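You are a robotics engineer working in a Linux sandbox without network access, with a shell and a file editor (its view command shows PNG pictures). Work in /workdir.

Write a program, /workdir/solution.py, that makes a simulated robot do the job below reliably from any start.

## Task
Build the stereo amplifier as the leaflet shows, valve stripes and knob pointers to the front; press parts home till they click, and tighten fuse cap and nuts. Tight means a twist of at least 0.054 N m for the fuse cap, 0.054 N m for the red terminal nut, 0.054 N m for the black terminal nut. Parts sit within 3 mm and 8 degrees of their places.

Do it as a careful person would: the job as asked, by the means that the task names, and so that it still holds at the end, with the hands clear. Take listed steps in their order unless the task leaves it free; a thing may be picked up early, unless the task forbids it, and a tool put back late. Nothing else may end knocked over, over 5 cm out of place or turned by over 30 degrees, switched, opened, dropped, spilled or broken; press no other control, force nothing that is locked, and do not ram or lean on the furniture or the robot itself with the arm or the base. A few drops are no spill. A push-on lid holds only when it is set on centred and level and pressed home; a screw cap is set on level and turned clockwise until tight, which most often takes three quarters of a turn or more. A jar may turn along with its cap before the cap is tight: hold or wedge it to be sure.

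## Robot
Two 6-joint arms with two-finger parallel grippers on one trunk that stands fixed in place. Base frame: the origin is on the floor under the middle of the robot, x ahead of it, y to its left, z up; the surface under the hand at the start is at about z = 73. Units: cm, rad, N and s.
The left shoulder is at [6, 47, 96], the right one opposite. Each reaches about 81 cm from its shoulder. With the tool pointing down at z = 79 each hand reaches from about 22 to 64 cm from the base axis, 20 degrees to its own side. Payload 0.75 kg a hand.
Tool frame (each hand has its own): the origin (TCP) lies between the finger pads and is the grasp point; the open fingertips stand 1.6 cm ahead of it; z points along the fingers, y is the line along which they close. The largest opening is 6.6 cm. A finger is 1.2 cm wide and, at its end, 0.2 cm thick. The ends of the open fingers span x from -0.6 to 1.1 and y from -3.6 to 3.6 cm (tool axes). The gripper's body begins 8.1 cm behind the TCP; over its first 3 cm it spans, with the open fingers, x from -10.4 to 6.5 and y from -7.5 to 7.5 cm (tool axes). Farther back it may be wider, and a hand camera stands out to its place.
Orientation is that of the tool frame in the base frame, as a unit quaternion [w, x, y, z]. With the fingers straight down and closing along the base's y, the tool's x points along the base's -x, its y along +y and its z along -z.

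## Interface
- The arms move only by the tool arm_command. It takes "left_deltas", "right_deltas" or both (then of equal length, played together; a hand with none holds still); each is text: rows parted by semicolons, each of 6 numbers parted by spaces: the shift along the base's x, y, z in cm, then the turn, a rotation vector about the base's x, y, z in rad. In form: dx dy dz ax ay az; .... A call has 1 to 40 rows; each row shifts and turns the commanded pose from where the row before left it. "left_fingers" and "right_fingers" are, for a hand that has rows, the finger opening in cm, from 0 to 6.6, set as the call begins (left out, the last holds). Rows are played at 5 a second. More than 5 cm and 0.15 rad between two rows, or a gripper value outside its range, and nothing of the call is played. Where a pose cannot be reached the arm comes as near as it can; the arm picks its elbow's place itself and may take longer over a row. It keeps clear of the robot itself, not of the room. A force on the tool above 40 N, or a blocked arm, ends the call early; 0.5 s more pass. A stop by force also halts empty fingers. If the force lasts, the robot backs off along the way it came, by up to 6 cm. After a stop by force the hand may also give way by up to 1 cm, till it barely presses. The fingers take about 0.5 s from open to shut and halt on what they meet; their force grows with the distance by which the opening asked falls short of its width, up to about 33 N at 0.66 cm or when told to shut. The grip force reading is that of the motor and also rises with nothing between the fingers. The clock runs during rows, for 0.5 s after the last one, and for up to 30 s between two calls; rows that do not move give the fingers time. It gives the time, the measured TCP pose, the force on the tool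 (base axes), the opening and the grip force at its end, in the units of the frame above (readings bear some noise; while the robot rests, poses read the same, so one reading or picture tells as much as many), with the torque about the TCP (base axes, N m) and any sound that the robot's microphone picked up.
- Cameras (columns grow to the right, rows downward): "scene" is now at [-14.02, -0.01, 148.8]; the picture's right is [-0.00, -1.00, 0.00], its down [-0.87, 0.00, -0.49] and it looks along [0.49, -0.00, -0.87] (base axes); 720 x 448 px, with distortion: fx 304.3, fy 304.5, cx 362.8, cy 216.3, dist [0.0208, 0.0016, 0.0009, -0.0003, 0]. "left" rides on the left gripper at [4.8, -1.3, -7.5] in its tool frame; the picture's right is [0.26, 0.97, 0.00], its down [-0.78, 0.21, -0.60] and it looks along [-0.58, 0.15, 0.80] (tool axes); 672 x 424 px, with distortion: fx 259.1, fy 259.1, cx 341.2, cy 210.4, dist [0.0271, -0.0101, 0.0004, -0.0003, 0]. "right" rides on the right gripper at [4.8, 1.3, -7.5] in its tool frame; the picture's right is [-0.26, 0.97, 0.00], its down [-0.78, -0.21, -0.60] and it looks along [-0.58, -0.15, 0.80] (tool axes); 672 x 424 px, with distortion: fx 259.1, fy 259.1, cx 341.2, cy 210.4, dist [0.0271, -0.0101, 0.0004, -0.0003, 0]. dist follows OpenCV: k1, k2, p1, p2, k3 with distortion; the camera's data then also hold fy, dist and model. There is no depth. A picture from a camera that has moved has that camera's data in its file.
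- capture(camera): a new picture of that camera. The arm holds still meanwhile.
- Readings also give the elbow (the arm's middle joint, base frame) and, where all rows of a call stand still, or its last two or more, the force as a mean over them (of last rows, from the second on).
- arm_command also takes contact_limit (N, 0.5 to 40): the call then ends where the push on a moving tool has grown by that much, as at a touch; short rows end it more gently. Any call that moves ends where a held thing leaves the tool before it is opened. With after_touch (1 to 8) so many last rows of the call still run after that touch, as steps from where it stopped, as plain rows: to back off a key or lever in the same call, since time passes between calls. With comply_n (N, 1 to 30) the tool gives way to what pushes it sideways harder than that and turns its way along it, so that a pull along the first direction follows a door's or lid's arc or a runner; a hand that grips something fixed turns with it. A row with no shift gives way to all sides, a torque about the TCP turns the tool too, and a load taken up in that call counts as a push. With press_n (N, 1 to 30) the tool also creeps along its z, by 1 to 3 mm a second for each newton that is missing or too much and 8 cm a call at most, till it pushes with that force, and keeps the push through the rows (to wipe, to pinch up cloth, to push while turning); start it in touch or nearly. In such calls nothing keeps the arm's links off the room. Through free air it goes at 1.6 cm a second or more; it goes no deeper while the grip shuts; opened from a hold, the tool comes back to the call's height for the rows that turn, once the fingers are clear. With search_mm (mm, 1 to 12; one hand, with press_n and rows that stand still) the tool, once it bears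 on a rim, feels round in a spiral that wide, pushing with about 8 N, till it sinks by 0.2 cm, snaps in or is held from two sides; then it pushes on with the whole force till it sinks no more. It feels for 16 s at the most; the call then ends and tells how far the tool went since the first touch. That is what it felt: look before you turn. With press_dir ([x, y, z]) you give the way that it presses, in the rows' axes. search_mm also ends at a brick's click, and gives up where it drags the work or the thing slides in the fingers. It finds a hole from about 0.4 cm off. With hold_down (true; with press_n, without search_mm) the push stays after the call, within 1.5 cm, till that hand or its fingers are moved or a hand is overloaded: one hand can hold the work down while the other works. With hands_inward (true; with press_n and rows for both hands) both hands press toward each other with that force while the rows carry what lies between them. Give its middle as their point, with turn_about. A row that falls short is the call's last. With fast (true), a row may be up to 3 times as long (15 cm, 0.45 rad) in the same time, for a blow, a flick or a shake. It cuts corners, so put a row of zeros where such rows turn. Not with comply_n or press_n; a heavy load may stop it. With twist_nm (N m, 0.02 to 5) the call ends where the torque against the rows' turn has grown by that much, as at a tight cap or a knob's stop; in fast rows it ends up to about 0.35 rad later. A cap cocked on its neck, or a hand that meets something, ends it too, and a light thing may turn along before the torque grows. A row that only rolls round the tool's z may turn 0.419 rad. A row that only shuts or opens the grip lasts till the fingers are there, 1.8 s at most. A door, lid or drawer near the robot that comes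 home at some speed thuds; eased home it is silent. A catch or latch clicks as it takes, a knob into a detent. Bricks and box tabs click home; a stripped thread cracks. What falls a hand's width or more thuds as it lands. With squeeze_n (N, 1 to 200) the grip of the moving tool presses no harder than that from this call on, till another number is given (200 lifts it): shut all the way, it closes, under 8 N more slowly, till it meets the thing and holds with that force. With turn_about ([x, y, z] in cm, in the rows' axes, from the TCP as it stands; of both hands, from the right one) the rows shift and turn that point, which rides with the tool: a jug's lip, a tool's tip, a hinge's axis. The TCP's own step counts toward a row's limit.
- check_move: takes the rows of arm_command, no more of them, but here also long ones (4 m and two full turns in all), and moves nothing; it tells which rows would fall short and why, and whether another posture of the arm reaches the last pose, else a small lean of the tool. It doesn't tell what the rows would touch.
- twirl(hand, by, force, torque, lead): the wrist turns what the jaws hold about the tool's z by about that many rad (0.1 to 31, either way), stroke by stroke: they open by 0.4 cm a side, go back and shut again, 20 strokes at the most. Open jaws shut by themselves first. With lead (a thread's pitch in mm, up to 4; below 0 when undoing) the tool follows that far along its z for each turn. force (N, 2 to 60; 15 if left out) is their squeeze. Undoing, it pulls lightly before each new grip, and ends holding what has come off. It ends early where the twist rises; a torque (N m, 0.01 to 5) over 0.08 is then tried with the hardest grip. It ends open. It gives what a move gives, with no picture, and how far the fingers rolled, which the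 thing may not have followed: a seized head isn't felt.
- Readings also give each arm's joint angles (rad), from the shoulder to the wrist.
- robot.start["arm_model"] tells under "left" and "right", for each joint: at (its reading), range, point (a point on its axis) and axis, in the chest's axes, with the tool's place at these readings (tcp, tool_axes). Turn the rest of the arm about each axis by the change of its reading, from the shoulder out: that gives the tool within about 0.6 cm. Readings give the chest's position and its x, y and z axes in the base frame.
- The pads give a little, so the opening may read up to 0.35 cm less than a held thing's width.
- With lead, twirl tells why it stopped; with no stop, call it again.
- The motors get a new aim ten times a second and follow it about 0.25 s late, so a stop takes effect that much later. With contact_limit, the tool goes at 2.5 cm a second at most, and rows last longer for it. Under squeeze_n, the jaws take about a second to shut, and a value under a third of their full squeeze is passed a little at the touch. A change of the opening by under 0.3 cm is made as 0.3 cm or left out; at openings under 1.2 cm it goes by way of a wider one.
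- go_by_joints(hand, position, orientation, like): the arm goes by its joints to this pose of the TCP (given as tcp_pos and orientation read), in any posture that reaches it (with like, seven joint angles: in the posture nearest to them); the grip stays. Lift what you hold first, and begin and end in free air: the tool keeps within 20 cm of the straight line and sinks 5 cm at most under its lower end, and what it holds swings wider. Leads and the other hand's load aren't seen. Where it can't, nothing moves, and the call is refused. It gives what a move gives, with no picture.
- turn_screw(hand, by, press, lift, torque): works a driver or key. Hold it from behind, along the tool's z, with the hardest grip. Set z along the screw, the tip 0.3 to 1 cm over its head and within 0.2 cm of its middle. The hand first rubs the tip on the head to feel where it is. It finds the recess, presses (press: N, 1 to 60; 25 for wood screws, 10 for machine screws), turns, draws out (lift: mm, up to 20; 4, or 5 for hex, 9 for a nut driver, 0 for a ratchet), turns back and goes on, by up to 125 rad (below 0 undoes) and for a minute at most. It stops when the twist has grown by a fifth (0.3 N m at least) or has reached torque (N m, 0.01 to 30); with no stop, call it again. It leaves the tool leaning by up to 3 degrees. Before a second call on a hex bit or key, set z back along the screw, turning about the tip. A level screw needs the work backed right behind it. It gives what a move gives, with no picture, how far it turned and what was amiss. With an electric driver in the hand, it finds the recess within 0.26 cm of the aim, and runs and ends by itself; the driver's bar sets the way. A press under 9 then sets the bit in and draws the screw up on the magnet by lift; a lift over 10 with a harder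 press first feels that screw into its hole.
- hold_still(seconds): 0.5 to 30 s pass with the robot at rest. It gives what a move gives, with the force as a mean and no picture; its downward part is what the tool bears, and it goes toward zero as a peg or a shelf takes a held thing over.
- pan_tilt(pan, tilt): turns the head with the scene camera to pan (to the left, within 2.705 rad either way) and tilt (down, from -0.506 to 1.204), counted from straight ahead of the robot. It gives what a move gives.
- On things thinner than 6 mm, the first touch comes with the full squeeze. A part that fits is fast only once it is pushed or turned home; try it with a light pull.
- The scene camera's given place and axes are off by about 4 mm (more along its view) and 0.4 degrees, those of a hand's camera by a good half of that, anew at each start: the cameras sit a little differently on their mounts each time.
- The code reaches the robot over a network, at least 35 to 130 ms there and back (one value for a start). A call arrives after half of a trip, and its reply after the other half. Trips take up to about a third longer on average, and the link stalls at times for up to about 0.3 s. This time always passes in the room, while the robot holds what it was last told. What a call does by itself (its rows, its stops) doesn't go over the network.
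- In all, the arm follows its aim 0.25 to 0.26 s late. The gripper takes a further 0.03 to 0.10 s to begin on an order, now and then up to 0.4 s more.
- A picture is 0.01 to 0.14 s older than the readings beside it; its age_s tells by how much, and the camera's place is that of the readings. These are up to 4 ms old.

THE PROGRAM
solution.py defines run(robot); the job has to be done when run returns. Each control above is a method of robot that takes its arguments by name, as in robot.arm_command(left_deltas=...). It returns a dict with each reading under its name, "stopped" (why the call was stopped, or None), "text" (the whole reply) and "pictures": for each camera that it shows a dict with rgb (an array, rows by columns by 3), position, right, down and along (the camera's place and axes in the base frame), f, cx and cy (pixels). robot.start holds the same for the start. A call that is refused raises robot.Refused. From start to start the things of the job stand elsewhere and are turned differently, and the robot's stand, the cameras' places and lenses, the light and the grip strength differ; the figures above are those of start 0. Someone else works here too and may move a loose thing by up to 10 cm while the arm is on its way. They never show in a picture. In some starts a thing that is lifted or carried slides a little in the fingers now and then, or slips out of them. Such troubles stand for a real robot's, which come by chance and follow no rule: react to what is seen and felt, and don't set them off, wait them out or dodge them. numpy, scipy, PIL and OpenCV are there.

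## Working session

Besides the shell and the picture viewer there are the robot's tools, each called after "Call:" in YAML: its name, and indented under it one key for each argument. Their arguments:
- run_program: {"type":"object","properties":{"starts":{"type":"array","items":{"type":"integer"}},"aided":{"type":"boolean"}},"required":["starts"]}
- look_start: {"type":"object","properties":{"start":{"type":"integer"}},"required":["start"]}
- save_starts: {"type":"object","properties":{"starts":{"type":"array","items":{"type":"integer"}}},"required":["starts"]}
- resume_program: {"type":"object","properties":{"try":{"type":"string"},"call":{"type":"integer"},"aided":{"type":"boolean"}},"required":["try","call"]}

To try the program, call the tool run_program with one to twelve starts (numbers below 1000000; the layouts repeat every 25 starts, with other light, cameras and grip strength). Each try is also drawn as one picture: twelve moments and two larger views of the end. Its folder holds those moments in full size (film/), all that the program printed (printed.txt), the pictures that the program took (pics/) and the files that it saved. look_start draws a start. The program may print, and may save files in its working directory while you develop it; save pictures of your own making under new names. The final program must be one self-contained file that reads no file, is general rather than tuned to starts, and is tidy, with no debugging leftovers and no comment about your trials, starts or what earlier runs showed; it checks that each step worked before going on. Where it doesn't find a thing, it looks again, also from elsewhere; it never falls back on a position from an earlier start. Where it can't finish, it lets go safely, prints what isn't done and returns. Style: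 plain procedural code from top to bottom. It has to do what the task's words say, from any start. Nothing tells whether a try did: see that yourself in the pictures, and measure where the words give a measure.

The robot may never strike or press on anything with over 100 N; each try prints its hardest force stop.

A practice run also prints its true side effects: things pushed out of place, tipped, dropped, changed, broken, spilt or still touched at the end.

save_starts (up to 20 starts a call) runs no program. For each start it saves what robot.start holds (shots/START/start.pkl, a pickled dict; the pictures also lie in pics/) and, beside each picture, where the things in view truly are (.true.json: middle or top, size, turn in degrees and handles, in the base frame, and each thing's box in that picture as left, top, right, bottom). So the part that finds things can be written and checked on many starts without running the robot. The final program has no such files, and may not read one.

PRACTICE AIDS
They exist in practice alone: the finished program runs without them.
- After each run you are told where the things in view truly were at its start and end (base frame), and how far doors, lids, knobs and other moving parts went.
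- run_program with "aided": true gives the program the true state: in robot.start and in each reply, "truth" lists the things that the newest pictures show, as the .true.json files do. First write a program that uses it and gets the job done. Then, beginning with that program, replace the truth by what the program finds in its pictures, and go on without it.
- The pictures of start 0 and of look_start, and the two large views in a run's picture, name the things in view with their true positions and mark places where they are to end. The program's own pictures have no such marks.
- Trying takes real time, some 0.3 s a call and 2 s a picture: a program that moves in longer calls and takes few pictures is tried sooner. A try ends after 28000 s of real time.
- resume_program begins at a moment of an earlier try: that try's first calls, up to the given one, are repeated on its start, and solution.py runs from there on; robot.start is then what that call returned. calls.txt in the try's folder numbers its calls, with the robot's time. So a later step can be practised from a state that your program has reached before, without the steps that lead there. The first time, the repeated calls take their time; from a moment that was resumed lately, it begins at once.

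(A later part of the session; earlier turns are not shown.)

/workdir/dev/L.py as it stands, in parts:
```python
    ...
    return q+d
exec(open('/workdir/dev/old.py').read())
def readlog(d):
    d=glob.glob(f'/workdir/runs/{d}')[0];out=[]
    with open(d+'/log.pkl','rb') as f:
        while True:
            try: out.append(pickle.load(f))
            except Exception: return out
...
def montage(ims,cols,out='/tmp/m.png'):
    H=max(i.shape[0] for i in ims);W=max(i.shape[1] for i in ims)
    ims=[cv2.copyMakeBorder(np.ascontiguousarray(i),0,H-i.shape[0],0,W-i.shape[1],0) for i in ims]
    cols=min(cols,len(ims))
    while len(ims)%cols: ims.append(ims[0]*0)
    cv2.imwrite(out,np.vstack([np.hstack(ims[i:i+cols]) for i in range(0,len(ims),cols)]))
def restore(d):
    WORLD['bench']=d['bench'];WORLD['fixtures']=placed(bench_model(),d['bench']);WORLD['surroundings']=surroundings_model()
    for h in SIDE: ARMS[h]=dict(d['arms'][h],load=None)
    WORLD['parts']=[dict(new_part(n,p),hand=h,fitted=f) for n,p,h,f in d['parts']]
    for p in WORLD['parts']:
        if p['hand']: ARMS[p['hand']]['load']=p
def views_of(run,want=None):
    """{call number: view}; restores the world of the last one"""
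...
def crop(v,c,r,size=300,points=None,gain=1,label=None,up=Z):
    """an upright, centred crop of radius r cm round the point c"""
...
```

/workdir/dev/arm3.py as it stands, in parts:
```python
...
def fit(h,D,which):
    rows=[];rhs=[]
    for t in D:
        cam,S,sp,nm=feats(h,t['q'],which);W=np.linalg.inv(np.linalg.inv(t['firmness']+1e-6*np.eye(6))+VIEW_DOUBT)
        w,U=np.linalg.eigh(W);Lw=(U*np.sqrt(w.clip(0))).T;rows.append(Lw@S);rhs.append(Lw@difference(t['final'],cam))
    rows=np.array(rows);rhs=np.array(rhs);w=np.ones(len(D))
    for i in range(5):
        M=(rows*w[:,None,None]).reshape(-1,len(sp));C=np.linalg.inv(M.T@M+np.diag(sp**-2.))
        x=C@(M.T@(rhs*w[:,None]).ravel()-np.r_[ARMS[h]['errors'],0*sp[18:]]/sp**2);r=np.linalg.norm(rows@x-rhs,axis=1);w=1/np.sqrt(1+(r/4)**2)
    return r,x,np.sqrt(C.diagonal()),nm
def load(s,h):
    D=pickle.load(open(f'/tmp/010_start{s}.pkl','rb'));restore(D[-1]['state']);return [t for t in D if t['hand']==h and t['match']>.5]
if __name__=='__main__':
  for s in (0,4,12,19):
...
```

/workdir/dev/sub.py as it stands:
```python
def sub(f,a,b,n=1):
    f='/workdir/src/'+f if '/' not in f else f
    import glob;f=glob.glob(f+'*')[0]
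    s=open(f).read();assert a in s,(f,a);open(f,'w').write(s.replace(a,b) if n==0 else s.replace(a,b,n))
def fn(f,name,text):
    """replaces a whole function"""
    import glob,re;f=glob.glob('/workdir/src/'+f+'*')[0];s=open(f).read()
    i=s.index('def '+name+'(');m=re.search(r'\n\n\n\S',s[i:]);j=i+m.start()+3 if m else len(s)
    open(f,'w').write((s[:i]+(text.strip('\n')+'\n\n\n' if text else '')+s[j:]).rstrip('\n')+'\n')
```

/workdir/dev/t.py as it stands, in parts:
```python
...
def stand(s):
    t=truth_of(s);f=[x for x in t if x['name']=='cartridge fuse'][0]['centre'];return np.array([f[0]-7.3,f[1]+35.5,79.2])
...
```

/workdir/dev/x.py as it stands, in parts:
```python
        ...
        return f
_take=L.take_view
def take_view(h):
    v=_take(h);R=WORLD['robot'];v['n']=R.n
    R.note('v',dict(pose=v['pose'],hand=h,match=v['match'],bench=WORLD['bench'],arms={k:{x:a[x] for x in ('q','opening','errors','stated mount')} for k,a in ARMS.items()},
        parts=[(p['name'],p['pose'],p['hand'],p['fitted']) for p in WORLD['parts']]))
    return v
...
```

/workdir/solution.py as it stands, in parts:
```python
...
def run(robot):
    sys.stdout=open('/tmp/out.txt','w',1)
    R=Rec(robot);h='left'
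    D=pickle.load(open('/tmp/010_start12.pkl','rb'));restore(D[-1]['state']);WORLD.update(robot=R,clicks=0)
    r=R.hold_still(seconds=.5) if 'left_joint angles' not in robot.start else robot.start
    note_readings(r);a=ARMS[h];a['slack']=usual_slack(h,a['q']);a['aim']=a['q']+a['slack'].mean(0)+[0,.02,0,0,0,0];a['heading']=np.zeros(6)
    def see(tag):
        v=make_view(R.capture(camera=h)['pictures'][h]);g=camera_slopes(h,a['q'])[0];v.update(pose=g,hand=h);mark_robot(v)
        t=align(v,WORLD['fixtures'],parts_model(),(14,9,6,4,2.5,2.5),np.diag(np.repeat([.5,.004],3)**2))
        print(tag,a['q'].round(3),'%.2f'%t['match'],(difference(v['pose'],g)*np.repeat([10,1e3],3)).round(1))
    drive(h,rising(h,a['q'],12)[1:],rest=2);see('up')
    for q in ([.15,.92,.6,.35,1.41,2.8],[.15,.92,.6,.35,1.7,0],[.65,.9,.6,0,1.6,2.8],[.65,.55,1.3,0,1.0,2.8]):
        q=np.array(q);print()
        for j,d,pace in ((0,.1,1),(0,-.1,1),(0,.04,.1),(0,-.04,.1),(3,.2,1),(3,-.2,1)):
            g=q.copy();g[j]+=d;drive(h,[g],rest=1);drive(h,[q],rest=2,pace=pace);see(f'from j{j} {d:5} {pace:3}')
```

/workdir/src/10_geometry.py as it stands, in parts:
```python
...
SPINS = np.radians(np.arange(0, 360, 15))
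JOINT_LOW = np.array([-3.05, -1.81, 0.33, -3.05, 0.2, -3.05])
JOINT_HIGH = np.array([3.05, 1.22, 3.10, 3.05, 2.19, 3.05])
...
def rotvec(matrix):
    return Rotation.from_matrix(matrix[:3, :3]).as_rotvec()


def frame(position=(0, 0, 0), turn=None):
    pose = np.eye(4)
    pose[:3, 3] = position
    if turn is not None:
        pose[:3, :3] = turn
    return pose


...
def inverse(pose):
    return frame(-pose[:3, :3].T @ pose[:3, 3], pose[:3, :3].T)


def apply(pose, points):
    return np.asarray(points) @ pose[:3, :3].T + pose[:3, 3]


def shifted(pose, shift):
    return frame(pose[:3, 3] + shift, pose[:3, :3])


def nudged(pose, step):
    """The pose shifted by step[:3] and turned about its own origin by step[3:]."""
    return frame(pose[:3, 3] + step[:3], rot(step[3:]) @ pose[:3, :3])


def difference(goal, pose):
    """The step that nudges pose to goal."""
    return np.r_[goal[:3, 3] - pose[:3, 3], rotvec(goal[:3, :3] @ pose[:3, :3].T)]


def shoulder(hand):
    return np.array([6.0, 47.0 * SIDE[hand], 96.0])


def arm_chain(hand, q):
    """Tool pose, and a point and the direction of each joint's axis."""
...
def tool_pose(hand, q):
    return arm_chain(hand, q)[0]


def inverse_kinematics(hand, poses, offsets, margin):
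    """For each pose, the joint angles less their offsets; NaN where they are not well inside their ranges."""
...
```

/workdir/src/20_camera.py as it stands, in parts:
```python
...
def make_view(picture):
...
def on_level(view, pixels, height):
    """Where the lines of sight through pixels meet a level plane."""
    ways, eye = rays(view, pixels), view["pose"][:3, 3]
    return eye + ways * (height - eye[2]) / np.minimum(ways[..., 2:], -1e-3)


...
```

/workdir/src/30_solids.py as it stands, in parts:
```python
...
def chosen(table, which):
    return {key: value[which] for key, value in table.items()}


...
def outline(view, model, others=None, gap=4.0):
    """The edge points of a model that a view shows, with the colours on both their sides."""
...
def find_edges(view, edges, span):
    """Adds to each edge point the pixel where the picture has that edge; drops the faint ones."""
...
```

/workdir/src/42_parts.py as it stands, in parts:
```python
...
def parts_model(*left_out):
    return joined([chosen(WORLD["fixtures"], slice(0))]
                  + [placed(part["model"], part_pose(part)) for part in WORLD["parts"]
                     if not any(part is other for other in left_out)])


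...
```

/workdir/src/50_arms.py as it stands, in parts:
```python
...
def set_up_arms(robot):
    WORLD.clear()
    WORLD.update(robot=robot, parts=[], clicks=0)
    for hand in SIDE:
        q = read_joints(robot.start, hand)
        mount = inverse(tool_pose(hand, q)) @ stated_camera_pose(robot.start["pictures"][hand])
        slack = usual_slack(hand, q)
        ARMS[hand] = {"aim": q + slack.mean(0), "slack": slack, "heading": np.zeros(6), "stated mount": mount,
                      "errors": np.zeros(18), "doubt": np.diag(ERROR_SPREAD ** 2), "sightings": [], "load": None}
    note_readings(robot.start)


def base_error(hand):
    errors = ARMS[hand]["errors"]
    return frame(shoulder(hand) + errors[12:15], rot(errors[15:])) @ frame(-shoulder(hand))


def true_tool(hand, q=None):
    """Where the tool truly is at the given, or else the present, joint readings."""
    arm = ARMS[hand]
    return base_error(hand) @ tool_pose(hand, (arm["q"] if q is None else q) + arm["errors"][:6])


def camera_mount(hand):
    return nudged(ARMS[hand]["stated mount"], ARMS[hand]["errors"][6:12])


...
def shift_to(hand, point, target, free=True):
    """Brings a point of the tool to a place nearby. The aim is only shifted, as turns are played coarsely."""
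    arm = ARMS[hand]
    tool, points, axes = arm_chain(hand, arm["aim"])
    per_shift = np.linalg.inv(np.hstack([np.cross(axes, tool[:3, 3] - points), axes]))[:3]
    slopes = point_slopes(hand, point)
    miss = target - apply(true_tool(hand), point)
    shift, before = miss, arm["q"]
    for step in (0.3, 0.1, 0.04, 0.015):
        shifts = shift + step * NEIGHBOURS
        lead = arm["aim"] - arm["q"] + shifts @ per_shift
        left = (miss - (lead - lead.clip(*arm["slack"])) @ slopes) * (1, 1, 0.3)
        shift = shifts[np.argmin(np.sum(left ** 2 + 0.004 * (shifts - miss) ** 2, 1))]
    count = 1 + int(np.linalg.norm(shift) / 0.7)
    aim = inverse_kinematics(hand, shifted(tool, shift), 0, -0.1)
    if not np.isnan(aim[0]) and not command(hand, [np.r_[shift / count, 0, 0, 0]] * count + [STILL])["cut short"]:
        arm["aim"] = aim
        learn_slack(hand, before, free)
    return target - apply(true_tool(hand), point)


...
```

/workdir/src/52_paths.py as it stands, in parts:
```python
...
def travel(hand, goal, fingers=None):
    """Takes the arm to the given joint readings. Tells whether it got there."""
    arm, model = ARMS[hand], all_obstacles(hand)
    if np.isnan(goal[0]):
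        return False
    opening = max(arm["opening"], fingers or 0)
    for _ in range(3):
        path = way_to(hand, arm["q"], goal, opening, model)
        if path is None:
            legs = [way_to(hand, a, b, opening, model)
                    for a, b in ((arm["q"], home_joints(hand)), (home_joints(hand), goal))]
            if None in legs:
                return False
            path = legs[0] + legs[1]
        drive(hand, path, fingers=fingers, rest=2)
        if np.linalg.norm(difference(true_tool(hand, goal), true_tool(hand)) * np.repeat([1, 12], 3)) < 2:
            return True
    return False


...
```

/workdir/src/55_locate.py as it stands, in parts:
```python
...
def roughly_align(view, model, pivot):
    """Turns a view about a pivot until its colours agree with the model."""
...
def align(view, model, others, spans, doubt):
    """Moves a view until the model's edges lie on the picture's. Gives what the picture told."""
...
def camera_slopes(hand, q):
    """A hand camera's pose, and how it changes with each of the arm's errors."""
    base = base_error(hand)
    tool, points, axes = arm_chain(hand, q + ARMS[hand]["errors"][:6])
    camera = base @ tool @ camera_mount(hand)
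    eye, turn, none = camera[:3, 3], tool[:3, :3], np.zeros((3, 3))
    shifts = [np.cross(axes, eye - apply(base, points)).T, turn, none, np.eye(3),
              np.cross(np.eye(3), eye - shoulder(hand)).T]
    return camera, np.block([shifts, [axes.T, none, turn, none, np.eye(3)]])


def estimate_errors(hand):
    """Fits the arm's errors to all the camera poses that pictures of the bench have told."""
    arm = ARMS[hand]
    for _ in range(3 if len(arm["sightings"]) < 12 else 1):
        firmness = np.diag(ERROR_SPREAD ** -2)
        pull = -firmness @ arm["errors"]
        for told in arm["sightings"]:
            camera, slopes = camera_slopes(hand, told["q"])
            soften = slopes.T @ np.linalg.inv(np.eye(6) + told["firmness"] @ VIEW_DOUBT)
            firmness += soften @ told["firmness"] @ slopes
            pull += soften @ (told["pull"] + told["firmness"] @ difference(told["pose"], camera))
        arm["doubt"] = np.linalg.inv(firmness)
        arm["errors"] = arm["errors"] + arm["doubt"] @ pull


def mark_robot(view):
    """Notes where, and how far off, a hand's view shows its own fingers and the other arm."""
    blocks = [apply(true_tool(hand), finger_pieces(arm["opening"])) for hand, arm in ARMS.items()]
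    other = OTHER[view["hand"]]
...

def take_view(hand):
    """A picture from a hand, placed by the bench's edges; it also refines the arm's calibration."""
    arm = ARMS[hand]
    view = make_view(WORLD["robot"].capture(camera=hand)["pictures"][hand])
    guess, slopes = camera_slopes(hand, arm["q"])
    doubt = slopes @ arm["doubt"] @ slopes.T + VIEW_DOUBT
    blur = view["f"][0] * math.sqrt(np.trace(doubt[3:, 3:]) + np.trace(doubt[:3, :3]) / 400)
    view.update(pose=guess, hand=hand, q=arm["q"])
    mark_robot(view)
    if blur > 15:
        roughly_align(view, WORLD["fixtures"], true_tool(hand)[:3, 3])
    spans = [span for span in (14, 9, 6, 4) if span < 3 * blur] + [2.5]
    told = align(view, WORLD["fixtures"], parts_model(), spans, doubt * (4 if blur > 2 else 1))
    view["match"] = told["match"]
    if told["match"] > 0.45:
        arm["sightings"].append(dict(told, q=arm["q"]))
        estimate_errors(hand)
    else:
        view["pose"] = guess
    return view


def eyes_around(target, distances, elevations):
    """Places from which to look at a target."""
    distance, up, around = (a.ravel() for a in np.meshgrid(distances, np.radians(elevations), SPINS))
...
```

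```bash
cd /workdir/dev; cat > /tmp/k.py <<'E'
import sys; sys.path.insert(0,'/workdir/dev')
from arm3 import *
from t import stand
s,h=12,'left'
D=load(s,h);B=frame(stand(s))@inverse(WORLD['bench']);rows=[(t['q'],t['final']) for t in D]
print('bench yaw',rotvec(WORLD['bench']))
import re
for l in open('/tmp/out.txt').read().split('\n')+['[0.147 1.118 0.573 0.351 1.412 2.796] 0.64 [ 3.1  7.5 -0.4  2.3  0.8  4.4]','[0.25  1.065 0.576 0.356 1.408 2.786] 0.65 [ 1.9  4.3 -0.3  2.9 -0.1 -0.2]','[0.048 1.072 0.576 0.35  1.407 2.793] 0.70 [ 3.   9.3 -0.5  1.3  1.9  8.8]']:
    m=re.findall(r'\[(.*?)\]',l)
    if m and ('from' not in l or '-0.1' in l):
        q,d=[np.array(x.split(),float) for x in m];rows.append((q,nudged(camera_slopes(h,q)[0],d/np.repeat([10,1e3],3))))
for q,c in sorted(rows,key=lambda a:a[0][2])[:24]:
    T=B@c@inverse(camera_mount(h));qt=inverse_kinematics(h,T,0,-1);W=T[:3,3]-20*T[:3,2]-arm_chain(h,q)[1][3]
    print(q.round(2),((qt-q)*1e3).round(0),'wrist',W.round(2))
E
python3 /tmp/k.py
```

```text
bench yaw [0.    0.    0.004]
[0.15 0.98 0.45 0.35 1.57 2.83] [  26.  -68.  126. -117. -123.  -33.] wrist [-0.9  -1.4   0.16]
[0.15 1.12 0.57 0.35 1.41 2.8 ] [  33.  -74.  149. -106. -139.  -38.] wrist [-1.31 -1.73 -0.07]
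[0.15 1.12 0.57 0.35 1.41 2.8 ] [  33.  -73.  148. -106. -138.  -37.] wrist [-1.31 -1.77 -0.05]
[0.25 1.06 0.58 0.36 1.41 2.79] [  40.  -75.  150. -107. -139.  -35.] wrist [-1.61 -1.98 -0.07]
[0.05 1.07 0.58 0.35 1.41 2.79] [  28.  -75.  151. -104. -138.  -38.] wrist [-1.13 -1.58 -0.08]
[0.15 0.92 0.61 0.35 1.41 2.79] [  41.  -78.  151. -108. -138.  -35.] wrist [-1.49 -2.08 -0.11]
[ 0.66  0.89  0.61 -0.    1.59  2.8 ] [  56.  -45.   90. -115. -108.    1.] wrist [-2.47 -2.07 -0.14]
[0.15 0.92 0.62 0.36 1.4  2.79] [  41.  -77.  147. -110. -135.  -34.] wrist [-1.51 -2.13 -0.07]
[0.15 0.92 0.63 0.35 1.39 2.79] [  42.  -77.  150. -107. -137.  -35.] wrist [-1.53 -2.18 -0.09]
[ 0.15  0.89  0.67  0.35  1.65 -0.01] [  47.  -80.  154. -111. -141.  -34.] wrist [-1.73 -2.38 -0.1 ]
[0.02 1.05 0.72 0.37 1.38 2.65] [  42.  -73.  150.  -99. -139.  -40.] wrist [-1.41 -2.36 -0.16]
[0.19 1.04 0.72 0.43 1.47 1.78] [  46.  -68.  133. -104. -130.  -37.] wrist [-1.72 -2.37  0.01]
[0.46 0.96 0.74 0.51 1.47 2.06] [  52.  -51.  100. -109. -117.  -28.] wrist [-2.18 -2.21 -0.07]
[ 0.32  1.01  0.76 -0.19  1.46  1.53] [  45.  -57.  112. -104. -116.    2.] wrist [-1.87 -2.1   0.  ]
[ 0.41  1.01  0.83 -0.01  1.14  2.35] [  52.  -41.   85. -120. -105.    4.] wrist [-2.01 -2.33 -0.12]
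[0.29 0.86 0.84 0.19 1.32 2.4 ] [  49.  -55.  105. -109. -117.  -14.] wrist [-1.87 -2.25 -0.06]
[ 0.95  0.95  0.88 -0.54  1.38 -2.47] [  56.   -5.   18. -111.  -60.    7.] wrist [-2.72 -1.61 -0.22]
[ 0.25  0.87  1.06 -0.45  1.25  1.17] [  48.  -41.   81. -114.  -93.   16.] wrist [-1.75 -2.23 -0.06]
[ 0.55  0.87  1.15 -0.2   1.3   2.24] [  55.  -25.   53. -110.  -87.    6.] wrist [-2.23 -2.05 -0.09]
[0.35 0.86 1.27 0.28 1.61 2.42] [  51.  -29.   63.  -98. -101.  -13.] wrist [-1.9  -2.09 -0.07]
[ 0.45  0.82  1.28 -0.26  0.77  0.8 ] [  53.  -28.   59. -131.  -91.   20.] wrist [-2.09 -2.01 -0.09]
[0.65 0.56 1.3  0.   1.   2.8 ] [  60.  -20.   39. -125.  -83.   11.] wrist [-2.34 -1.9  -0.12]
[ 0.66  0.55  1.31 -0.    0.99  2.8 ] [  59.  -19.   37. -123.  -80.   11.] wrist [-2.29 -1.86 -0.11]
[ 0.72  0.81  1.32 -0.29  1.43  2.47] [  57.  -13.   31. -102.  -73.    4.] wrist [-2.35 -1.81 -0.12]
```

```bash
cd /workdir/dev; cat > arm4.py <<'E'
from arm3 import *
import re
def jac(h,q):
    T,P,A=arm_chain(h,q);return np.c_[np.cross(A,T[:3,3]-P),A].T
def qtrue(h,q,p,mode):
    c=np.r_[p[18:21],0,0,0];q1=q+p[:6]
    if mode=='none': return q1
    def lim(d): return d*min(1,(.15+p[21])/np.abs(d).max()) if np.any(d) else d
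    if mode=='read': return q1+lim(np.linalg.solve(jac(h,q),c))
    d=np.zeros(6)
    for i in range(4): d=lim(np.linalg.solve(jac(h,q1+d*(1 if mode=='true' else .5)),c))
    return q1+d
def go(s,h,mode):
    D=load(s,h);a=ARMS[h];W=[]
    if (s,h)==(12,'left'):
      for l in open('/tmp/out.txt').read().split('\n')[2:]+['[0.25  1.065 0.576 0.356 1.408 2.786] 0.65 [ 1.9  4.3 -0.3  2.9 -0.1 -0.2]','[0.048 1.072 0.576 0.35  1.407 2.793] 0.70 [ 3.   9.3 -0.5  1.3  1.9  8.8]']:
        m=re.findall(r'\[(.*?)\]',l)
        if m and ('from' not in l or '-0.1' in l):
            q,d=[np.array(x.split(),float) for x in m];D.append(dict(q=q,final=nudged(camera_slopes(h,q)[0],d/np.repeat([10,1e3],3)),firmness=np.eye(6)*1e5,n=0))
    for t in D:
        w,U=np.linalg.eigh(np.linalg.inv(np.linalg.inv(t['firmness']+1e-6*np.eye(6))+VIEW_DOUBT));W.append((U*np.sqrt(w.clip(0))).T)
    sp=np.r_[ERROR_SPREAD,1.5,1.5,1.5,.02];sp[12:15]=.6 if mode!='none' else 1.5
    def f(p):
        B=frame(shoulder(h)+p[12:15],rot(p[15:18]))@frame(-shoulder(h));M=nudged(a['stated mount'],p[6:12])
        return np.r_[np.concatenate([w@difference(t['final'],B@tool_pose(h,qtrue(h,t['q'],p,mode))@M) for t,w in zip(D,W)]),p/sp]
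    p0=np.r_[a['errors'],a['errors'][12:15],0];p0[12:15]=0
    r=least_squares(f,p0,x_scale=sp,loss='soft_l1',f_scale=2,max_nfev=12);e=np.linalg.norm(r.fun[:-22].reshape(-1,6),axis=1);k=np.argsort(-e)[:3]
    print(s,h,mode,'%.0f med %.1f'%(r.cost,np.median(e)),[(D[i]['n'],round(float(e[i]),1)) for i in k],r.x[:3],r.x[12:15].round(2),r.x[18:])
if __name__=='__main__':
  for s,h in ((12,'left'),(19,'right'),(4,'left'),(0,'left')):
    for mode in ('none','read','mid','true'): go(s,h,mode)
E
cp /tmp/out.txt out012.txt; sed -i 's#/tmp/out.txt#/workdir/dev/out012.txt#' arm4.py; time python3 arm4.py
```

```text
12 left none 418 med 3.1 [(0, 31.6), (99, 19.5), (0, 14.7)] [ 0.018  0.009 -0.003] [-2.06 -0.98 -0.01] [0. 0. 0. 0.]
12 left read 199 med 1.8 [(0, 19.2), (99, 9.3), (81, 8.2)] [0.017 0.005 0.001] [-0.38  0.04 -0.24] [-1.566 -1.21   0.158  0.019]
12 left mid 321 med 3.1 [(0, 15.0), (81, 14.3), (0, 10.1)] [ 0.018  0.009 -0.003] [-0.77  0.39 -0.21] [-1.303 -1.423  0.161 -0.034]
12 left true 411 med 3.1 [(0, 31.2), (99, 19.3), (0, 14.6)] [ 0.018  0.008 -0.003] [-1.27  0.55 -0.57] [-0.8   -1.508  0.581  0.   ]
19 right none 115 med 1.8 [(196, 6.4), (180, 6.3), (208, 5.3)] [ 0.01  -0.007 -0.003] [-1.2  -0.38 -0.04] [0. 0. 0. 0.]
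19 right read 108 med 1.6 [(196, 6.5), (180, 6.4), (208, 5.4)] [ 0.01  -0.008 -0.002] [-0.27 -0.46 -0.42] [-0.908  0.119  0.377 -0.059]
19 right mid 115 med 1.8 [(196, 6.4), (180, 6.3), (208, 5.3)] [ 0.01  -0.007 -0.003] [-0.13 -0.05  0.  ] [-1.067 -0.326 -0.054 -0.   ]
19 right true 116 med 1.7 [(196, 6.4), (180, 6.3), (208, 5.3)] [ 0.01  -0.007 -0.003] [-1.18  0.28  0.08] [-0.024 -0.675 -0.118  0.   ]
4 left none 87 med 1.4 [(36, 10.4), (72, 4.6), (15, 3.6)] [ 0.009  0.002 -0.001] [-0.41 -0.72  0.02] [-0. -0.  0.  0.]
4 left read 76 med 1.4 [(36, 10.1), (72, 4.8), (110, 3.7)] [0.009 0.001 0.   ] [ 0.51 -0.41 -0.06] [-0.886 -0.344  0.061  0.   ]
4 left mid 87 med 1.4 [(36, 10.4), (72, 4.6), (15, 3.6)] [ 0.009  0.002 -0.001] [-0.05 -0.1   0.01] [-0.351 -0.625  0.013  0.   ]
4 left true 85 med 1.4 [(36, 10.3), (72, 4.5), (15, 3.6)] [ 0.009  0.002 -0.001] [-0.02  0.03 -0.63] [-0.393 -0.74   0.661  0.   ]
0 left none 62 med 1.4 [(69, 7.9), (129, 3.0), (35, 2.8)] [ 0.001  0.001 -0.005] [-1.33  0.55 -0.07] [0. 0. 0. 0.]
0 left read 60 med 1.4 [(69, 8.0), (129, 2.9), (39, 2.6)] [ 0.001  0.001 -0.005] [-0.44  0.61 -0.31] [-0.881 -0.069  0.237  0.   ]
0 left mid 62 med 1.4 [(69, 7.9), (129, 3.0), (35, 2.8)] [ 0.001  0.001 -0.005] [-0.17  0.08 -0.02] [-1.157  0.472 -0.054  0.   ]
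0 left true 62 med 1.3 [(69, 7.9), (129, 3.0), (71, 2.9)] [ 0.001  0.001 -0.005] [-0.98  0.09 -0.05] [-0.353  0.456 -0.02   0.   ]
real	1m20.314s
user	1m18.822s
sys	0m0.080s
```

```bash
cd /workdir/dev; cat > /tmp/k.py <<'E'
import sys; sys.path.insert(0,'/workdir/dev')
from arm3 import *
for s in (4,12,19,0):
    E={}
    for h in SIDE:
        D=load(s,h);r,x,sd,nm=fit(h,D,'');E[h]=ARMS[h]['errors']+x
    pickle.dump(E,open(f'/tmp/E{s}.pkl','wb'))
    V=views_of(f'010_start{s}');o=[]
    for n,v in V.items():
        restore(v['state']);h=v['hand'];ARMS[h]['errors']=E[h];v['pose']=camera_slopes(h,v['q'])[0]
        e=outline(v,WORLD['fixtures'],parts_model());P=apply(inverse(WORLD['bench']),e['point'])
        e=chosen(e,(np.abs(P[:,0]-MAT_X[0])<.05)&(np.linalg.norm(e['point']-v['pose'][:3,3],axis=1)<1.5*(v['pose'][2,3]-74)))
        if len(e['point'])<12: continue
        e=find_edges(v,e,10);Q=apply(inverse(WORLD['bench']),on_level(v,e['pixel'],74))
        o.append((np.median(Q[:,1]),'%d%s y%.0f cx%.0f %.1f'%(n,h[0],np.median(Q[:,1]),apply(inverse(WORLD['bench']),v['pose'][:3,3])[0],10*(np.median(Q[:,0])-MAT_X[0]))))
    print(s,' | '.join(b for a,b in sorted(o)))
E
python3 /tmp/k.py
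```

```text
4 51r y-30 cx-16 -1.4 | 61r y-23 cx-4 -0.1 | 49r y-18 cx-16 -0.5 | 132l y4 cx-11 -0.2 | 13l y5 cx-3 -0.0 | 34l y18 cx-16 -0.2 | 46l y23 cx-4 -0.4 | 36l y30 cx-17 -0.5 | 40l y33 cx-2 -0.3
12 52r y-31 cx-17 -1.9 | 62r y-23 cx-8 -0.3 | 50r y-18 cx-16 -0.4 | 8l y5 cx-16 -1.9 | 16l y11 cx-7 -1.2 | 35l y17 cx-16 -3.1 | 47l y21 cx-8 -0.4 | 37l y28 cx-16 -0.9
19 51r y-31 cx-16 -1.3 | 61r y-22 cx-4 -0.3 | 49r y-16 cx-16 -1.0 | 13l y4 cx-11 0.4 | 34l y17 cx-16 -2.0 | 46l y21 cx-3 -0.1 | 36l y30 cx-16 -1.6
0 50r y-32 cx-16 -1.1 | 178r y-26 cx-20 -1.0 | 60r y-21 cx-3 0.1 | 48r y-18 cx-17 -0.3 | 28r y-12 cx-8 -0.2 | 129l y14 cx-18 -0.1 | 8l y18 cx-1 0.2 | 33l y19 cx-17 -1.1 | 45l y26 cx-4 0.2 | 35l y31 cx-17 0.2
```

```bash
cd /workdir/dev
python3 - <<'E'
from sub import *
sub('10','-1.81, 0.33,','-1.81, 0.6,')
sub('50','"sightings": [], "load": None}','"sightings": [],\n                      "local error": np.eye(4), "load": None}')
fn('50','base_error','''
def base_error(hand):
    arm = ARMS[hand]
    shift, turn = arm["errors"][12:15], arm["errors"][15:]
    return arm["local error"] @ frame(shoulder(hand) + shift, rot(turn)) @ frame(-shoulder(hand))
''')
sub('50','shifted(tool, shift), 0, -0.1)','shifted(tool, shift), 0, -0.15)')
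fn('55','estimate_errors','''
def estimate_errors(hand):
    """Fits the arm's errors to the camera poses that pictures of the bench have told."""
    arm = ARMS[hand]
    settled = len(arm["sightings"]) > 6
    for _ in range(1 if settled else 3):
        firmness = np.diag(ERROR_SPREAD ** -2)
        pull = -firmness @ arm["errors"]
        for told in arm["sightings"]:
            camera, slopes = camera_slopes(hand, told["q"])
            soften = np.linalg.inv(np.eye(6) + told["firmness"] @ VIEW_DOUBT)
            strain = soften @ (told["pull"] + told["firmness"] @ difference(told["pose"], camera))
            weight = 1 / (1 + settled * strain @ VIEW_DOUBT @ strain / 6)
            firmness += weight * slopes.T @ soften @ told["firmness"] @ slopes
            pull += weight * slopes.T @ strain
        arm["doubt"] = np.linalg.inv(firmness)
        arm["errors"] = arm["errors"] + arm["doubt"] @ pull
''')
fn('55','take_view','''
def take_view(hand):
    """A picture from a hand, placed by the bench's edges; it also refines the arm's calibration."""
    arm = ARMS[hand]
    view = make_view(WORLD["robot"].capture(camera=hand)["pictures"][hand])
    arm["local error"] = np.eye(4)
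    guess, slopes = camera_slopes(hand, arm["q"])
    doubt = slopes @ arm["doubt"] @ slopes.T + VIEW_DOUBT
    blur = view["f"][0] * math.sqrt(np.trace(doubt[3:, 3:]) + np.trace(doubt[:3, :3]) / 400)
    view.update(pose=guess, hand=hand)
    mark_robot(view)
    if blur > 15:
        roughly_align(view, WORLD["fixtures"], true_tool(hand)[:3, 3])
    spans = [span for span in (14, 9, 6, 4) if span < 3 * blur] + [2.5]
    told = align(view, WORLD["fixtures"], parts_model(), spans, doubt * (4 if blur > 3 else 1))
    view["match"] = told["match"]
    if told["match"] < 0.45:
        view["pose"] = guess
    elif len(arm["sightings"]) < 40 and all(np.abs(arm["q"] - old["q"]).max() > 0.15 for old in arm["sightings"]):
        arm["sightings"].append(dict(told, q=arm["q"]))
        estimate_errors(hand)
    arm["local error"] = view["pose"] @ inverse(camera_slopes(hand, arm["q"])[0])
    return view
''')
sub('52','''    opening = max(arm["opening"], fingers or 0)
''','''    if np.abs(goal - arm["q"]).max() > 0.3:
        arm["local error"] = np.eye(4)
    opening = max(arm["opening"], fingers or 0)
''')
E
cat > close.py <<'E'
"""close-ups of run 010 with final camera poses -> /tmp/close.pkl"""
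from x import *
out=[]
for s in (4,12,19,0):
    V=views_of(f'010_start{s}');E=pickle.load(open(f'/tmp/E{s}.pkl','rb'))
    for e in readlog(f'010_start{s}'):
        if e[1]=='close':
            vs=[]
            for n in e[2]['views']:
                v=V[n];restore(v['state']);h=v['hand'];ARMS[h]['errors']=E[h];g=v['pose']=camera_slopes(h,v['q'])[0]
                if align(v,WORLD['fixtures'],parts_model(),(4,2.5),VIEW_DOUBT)['match']<.45: v['pose']=g
                if v['q'][2]>.66 or s!=12: vs.append(dict(v,image=v['image'].round().astype('uint8'),**{'robot depth':v['robot depth'].astype('f2')}))
            out.append(dict(e[2],start=s,views=vs))
pickle.dump(out,open('/tmp/close.pkl','wb'))
E
sed -i "s/ARMS\[h\]=dict(d\['arms'\]\[h\],load=None)/ARMS[h]=dict({'local error':np.eye(4)},load=None,**d['arms'][h])/" L.py; sed -i "s/('q','opening','errors','stated mount')/('q','opening','errors','stated mount','local error')/" x.py
cat >> L.py <<'E'
def closeups(name):
    C=[c for c in pickle.load(open('/tmp/close.pkl','rb')) if any(n in c['name'] for n in name.split('|'))]
    for c in C:
        for v in c['views']: v['image']=v['image'].astype('f4')
    return C
E
python3 close.py; cat > show.py <<'E'
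from L import *
ims=[];C=closeups('|'.join(a.split(',')[0] for a in sys.argv[2:]))
for a in sys.argv[2:]:
    name,i,r,g=a.split(',');c=[c for c in C if name in c['name']][int(i)]
    ims+=[crop(v,apply(c['pose'],Z*(KINDS[c['name']]['top']+KINDS[c['name']]['foot']*('jewel' in name))/2),float(r),int(sys.argv[1]),gain=float(g),label=f"{c['start']}:{v['n']}") for v in c['views']]
montage(ims,4)
E
python3 show.py 280 jewel,0,1.8,1 "fuse cap,1,1.9,1.8" black,0,1.5,1.8 cartridge,0,2.2,1
```

```text
(no output)
```

View /tmp/m.png

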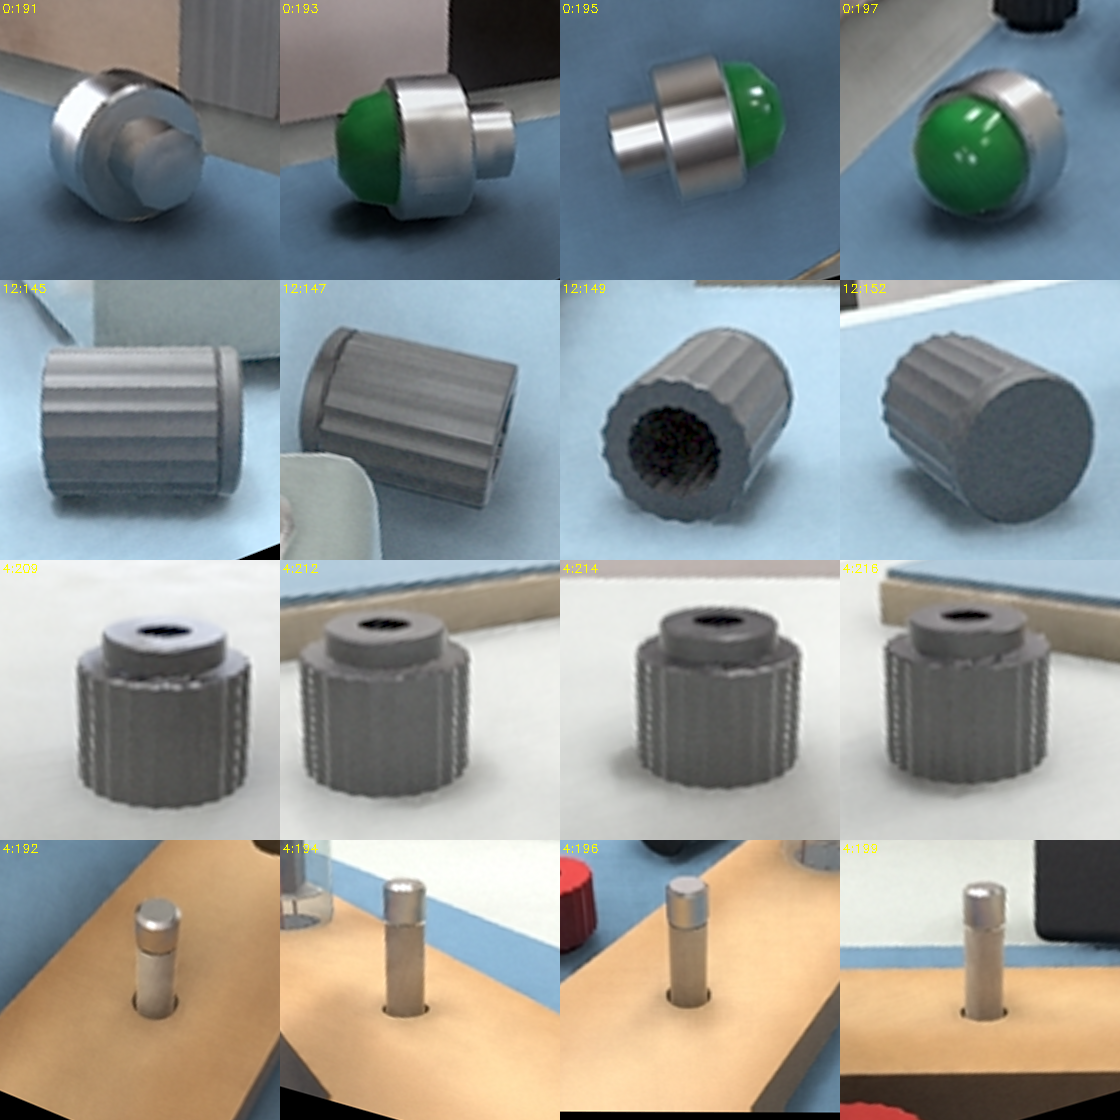

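```bash
cd /workdir/dev; python3 show.py 330 small,0,3,1 small,3,3,1 small,6,3.3,1 "output valve,0,4.9,1" && cp /tmp/m.png /tmp/m1.png; python3 show.py 280 rectifier,0,5.4,1 shield,0,4,1 shield,5,4,1 transformer,1,4.6,1.6
```

```text
(no output)
```

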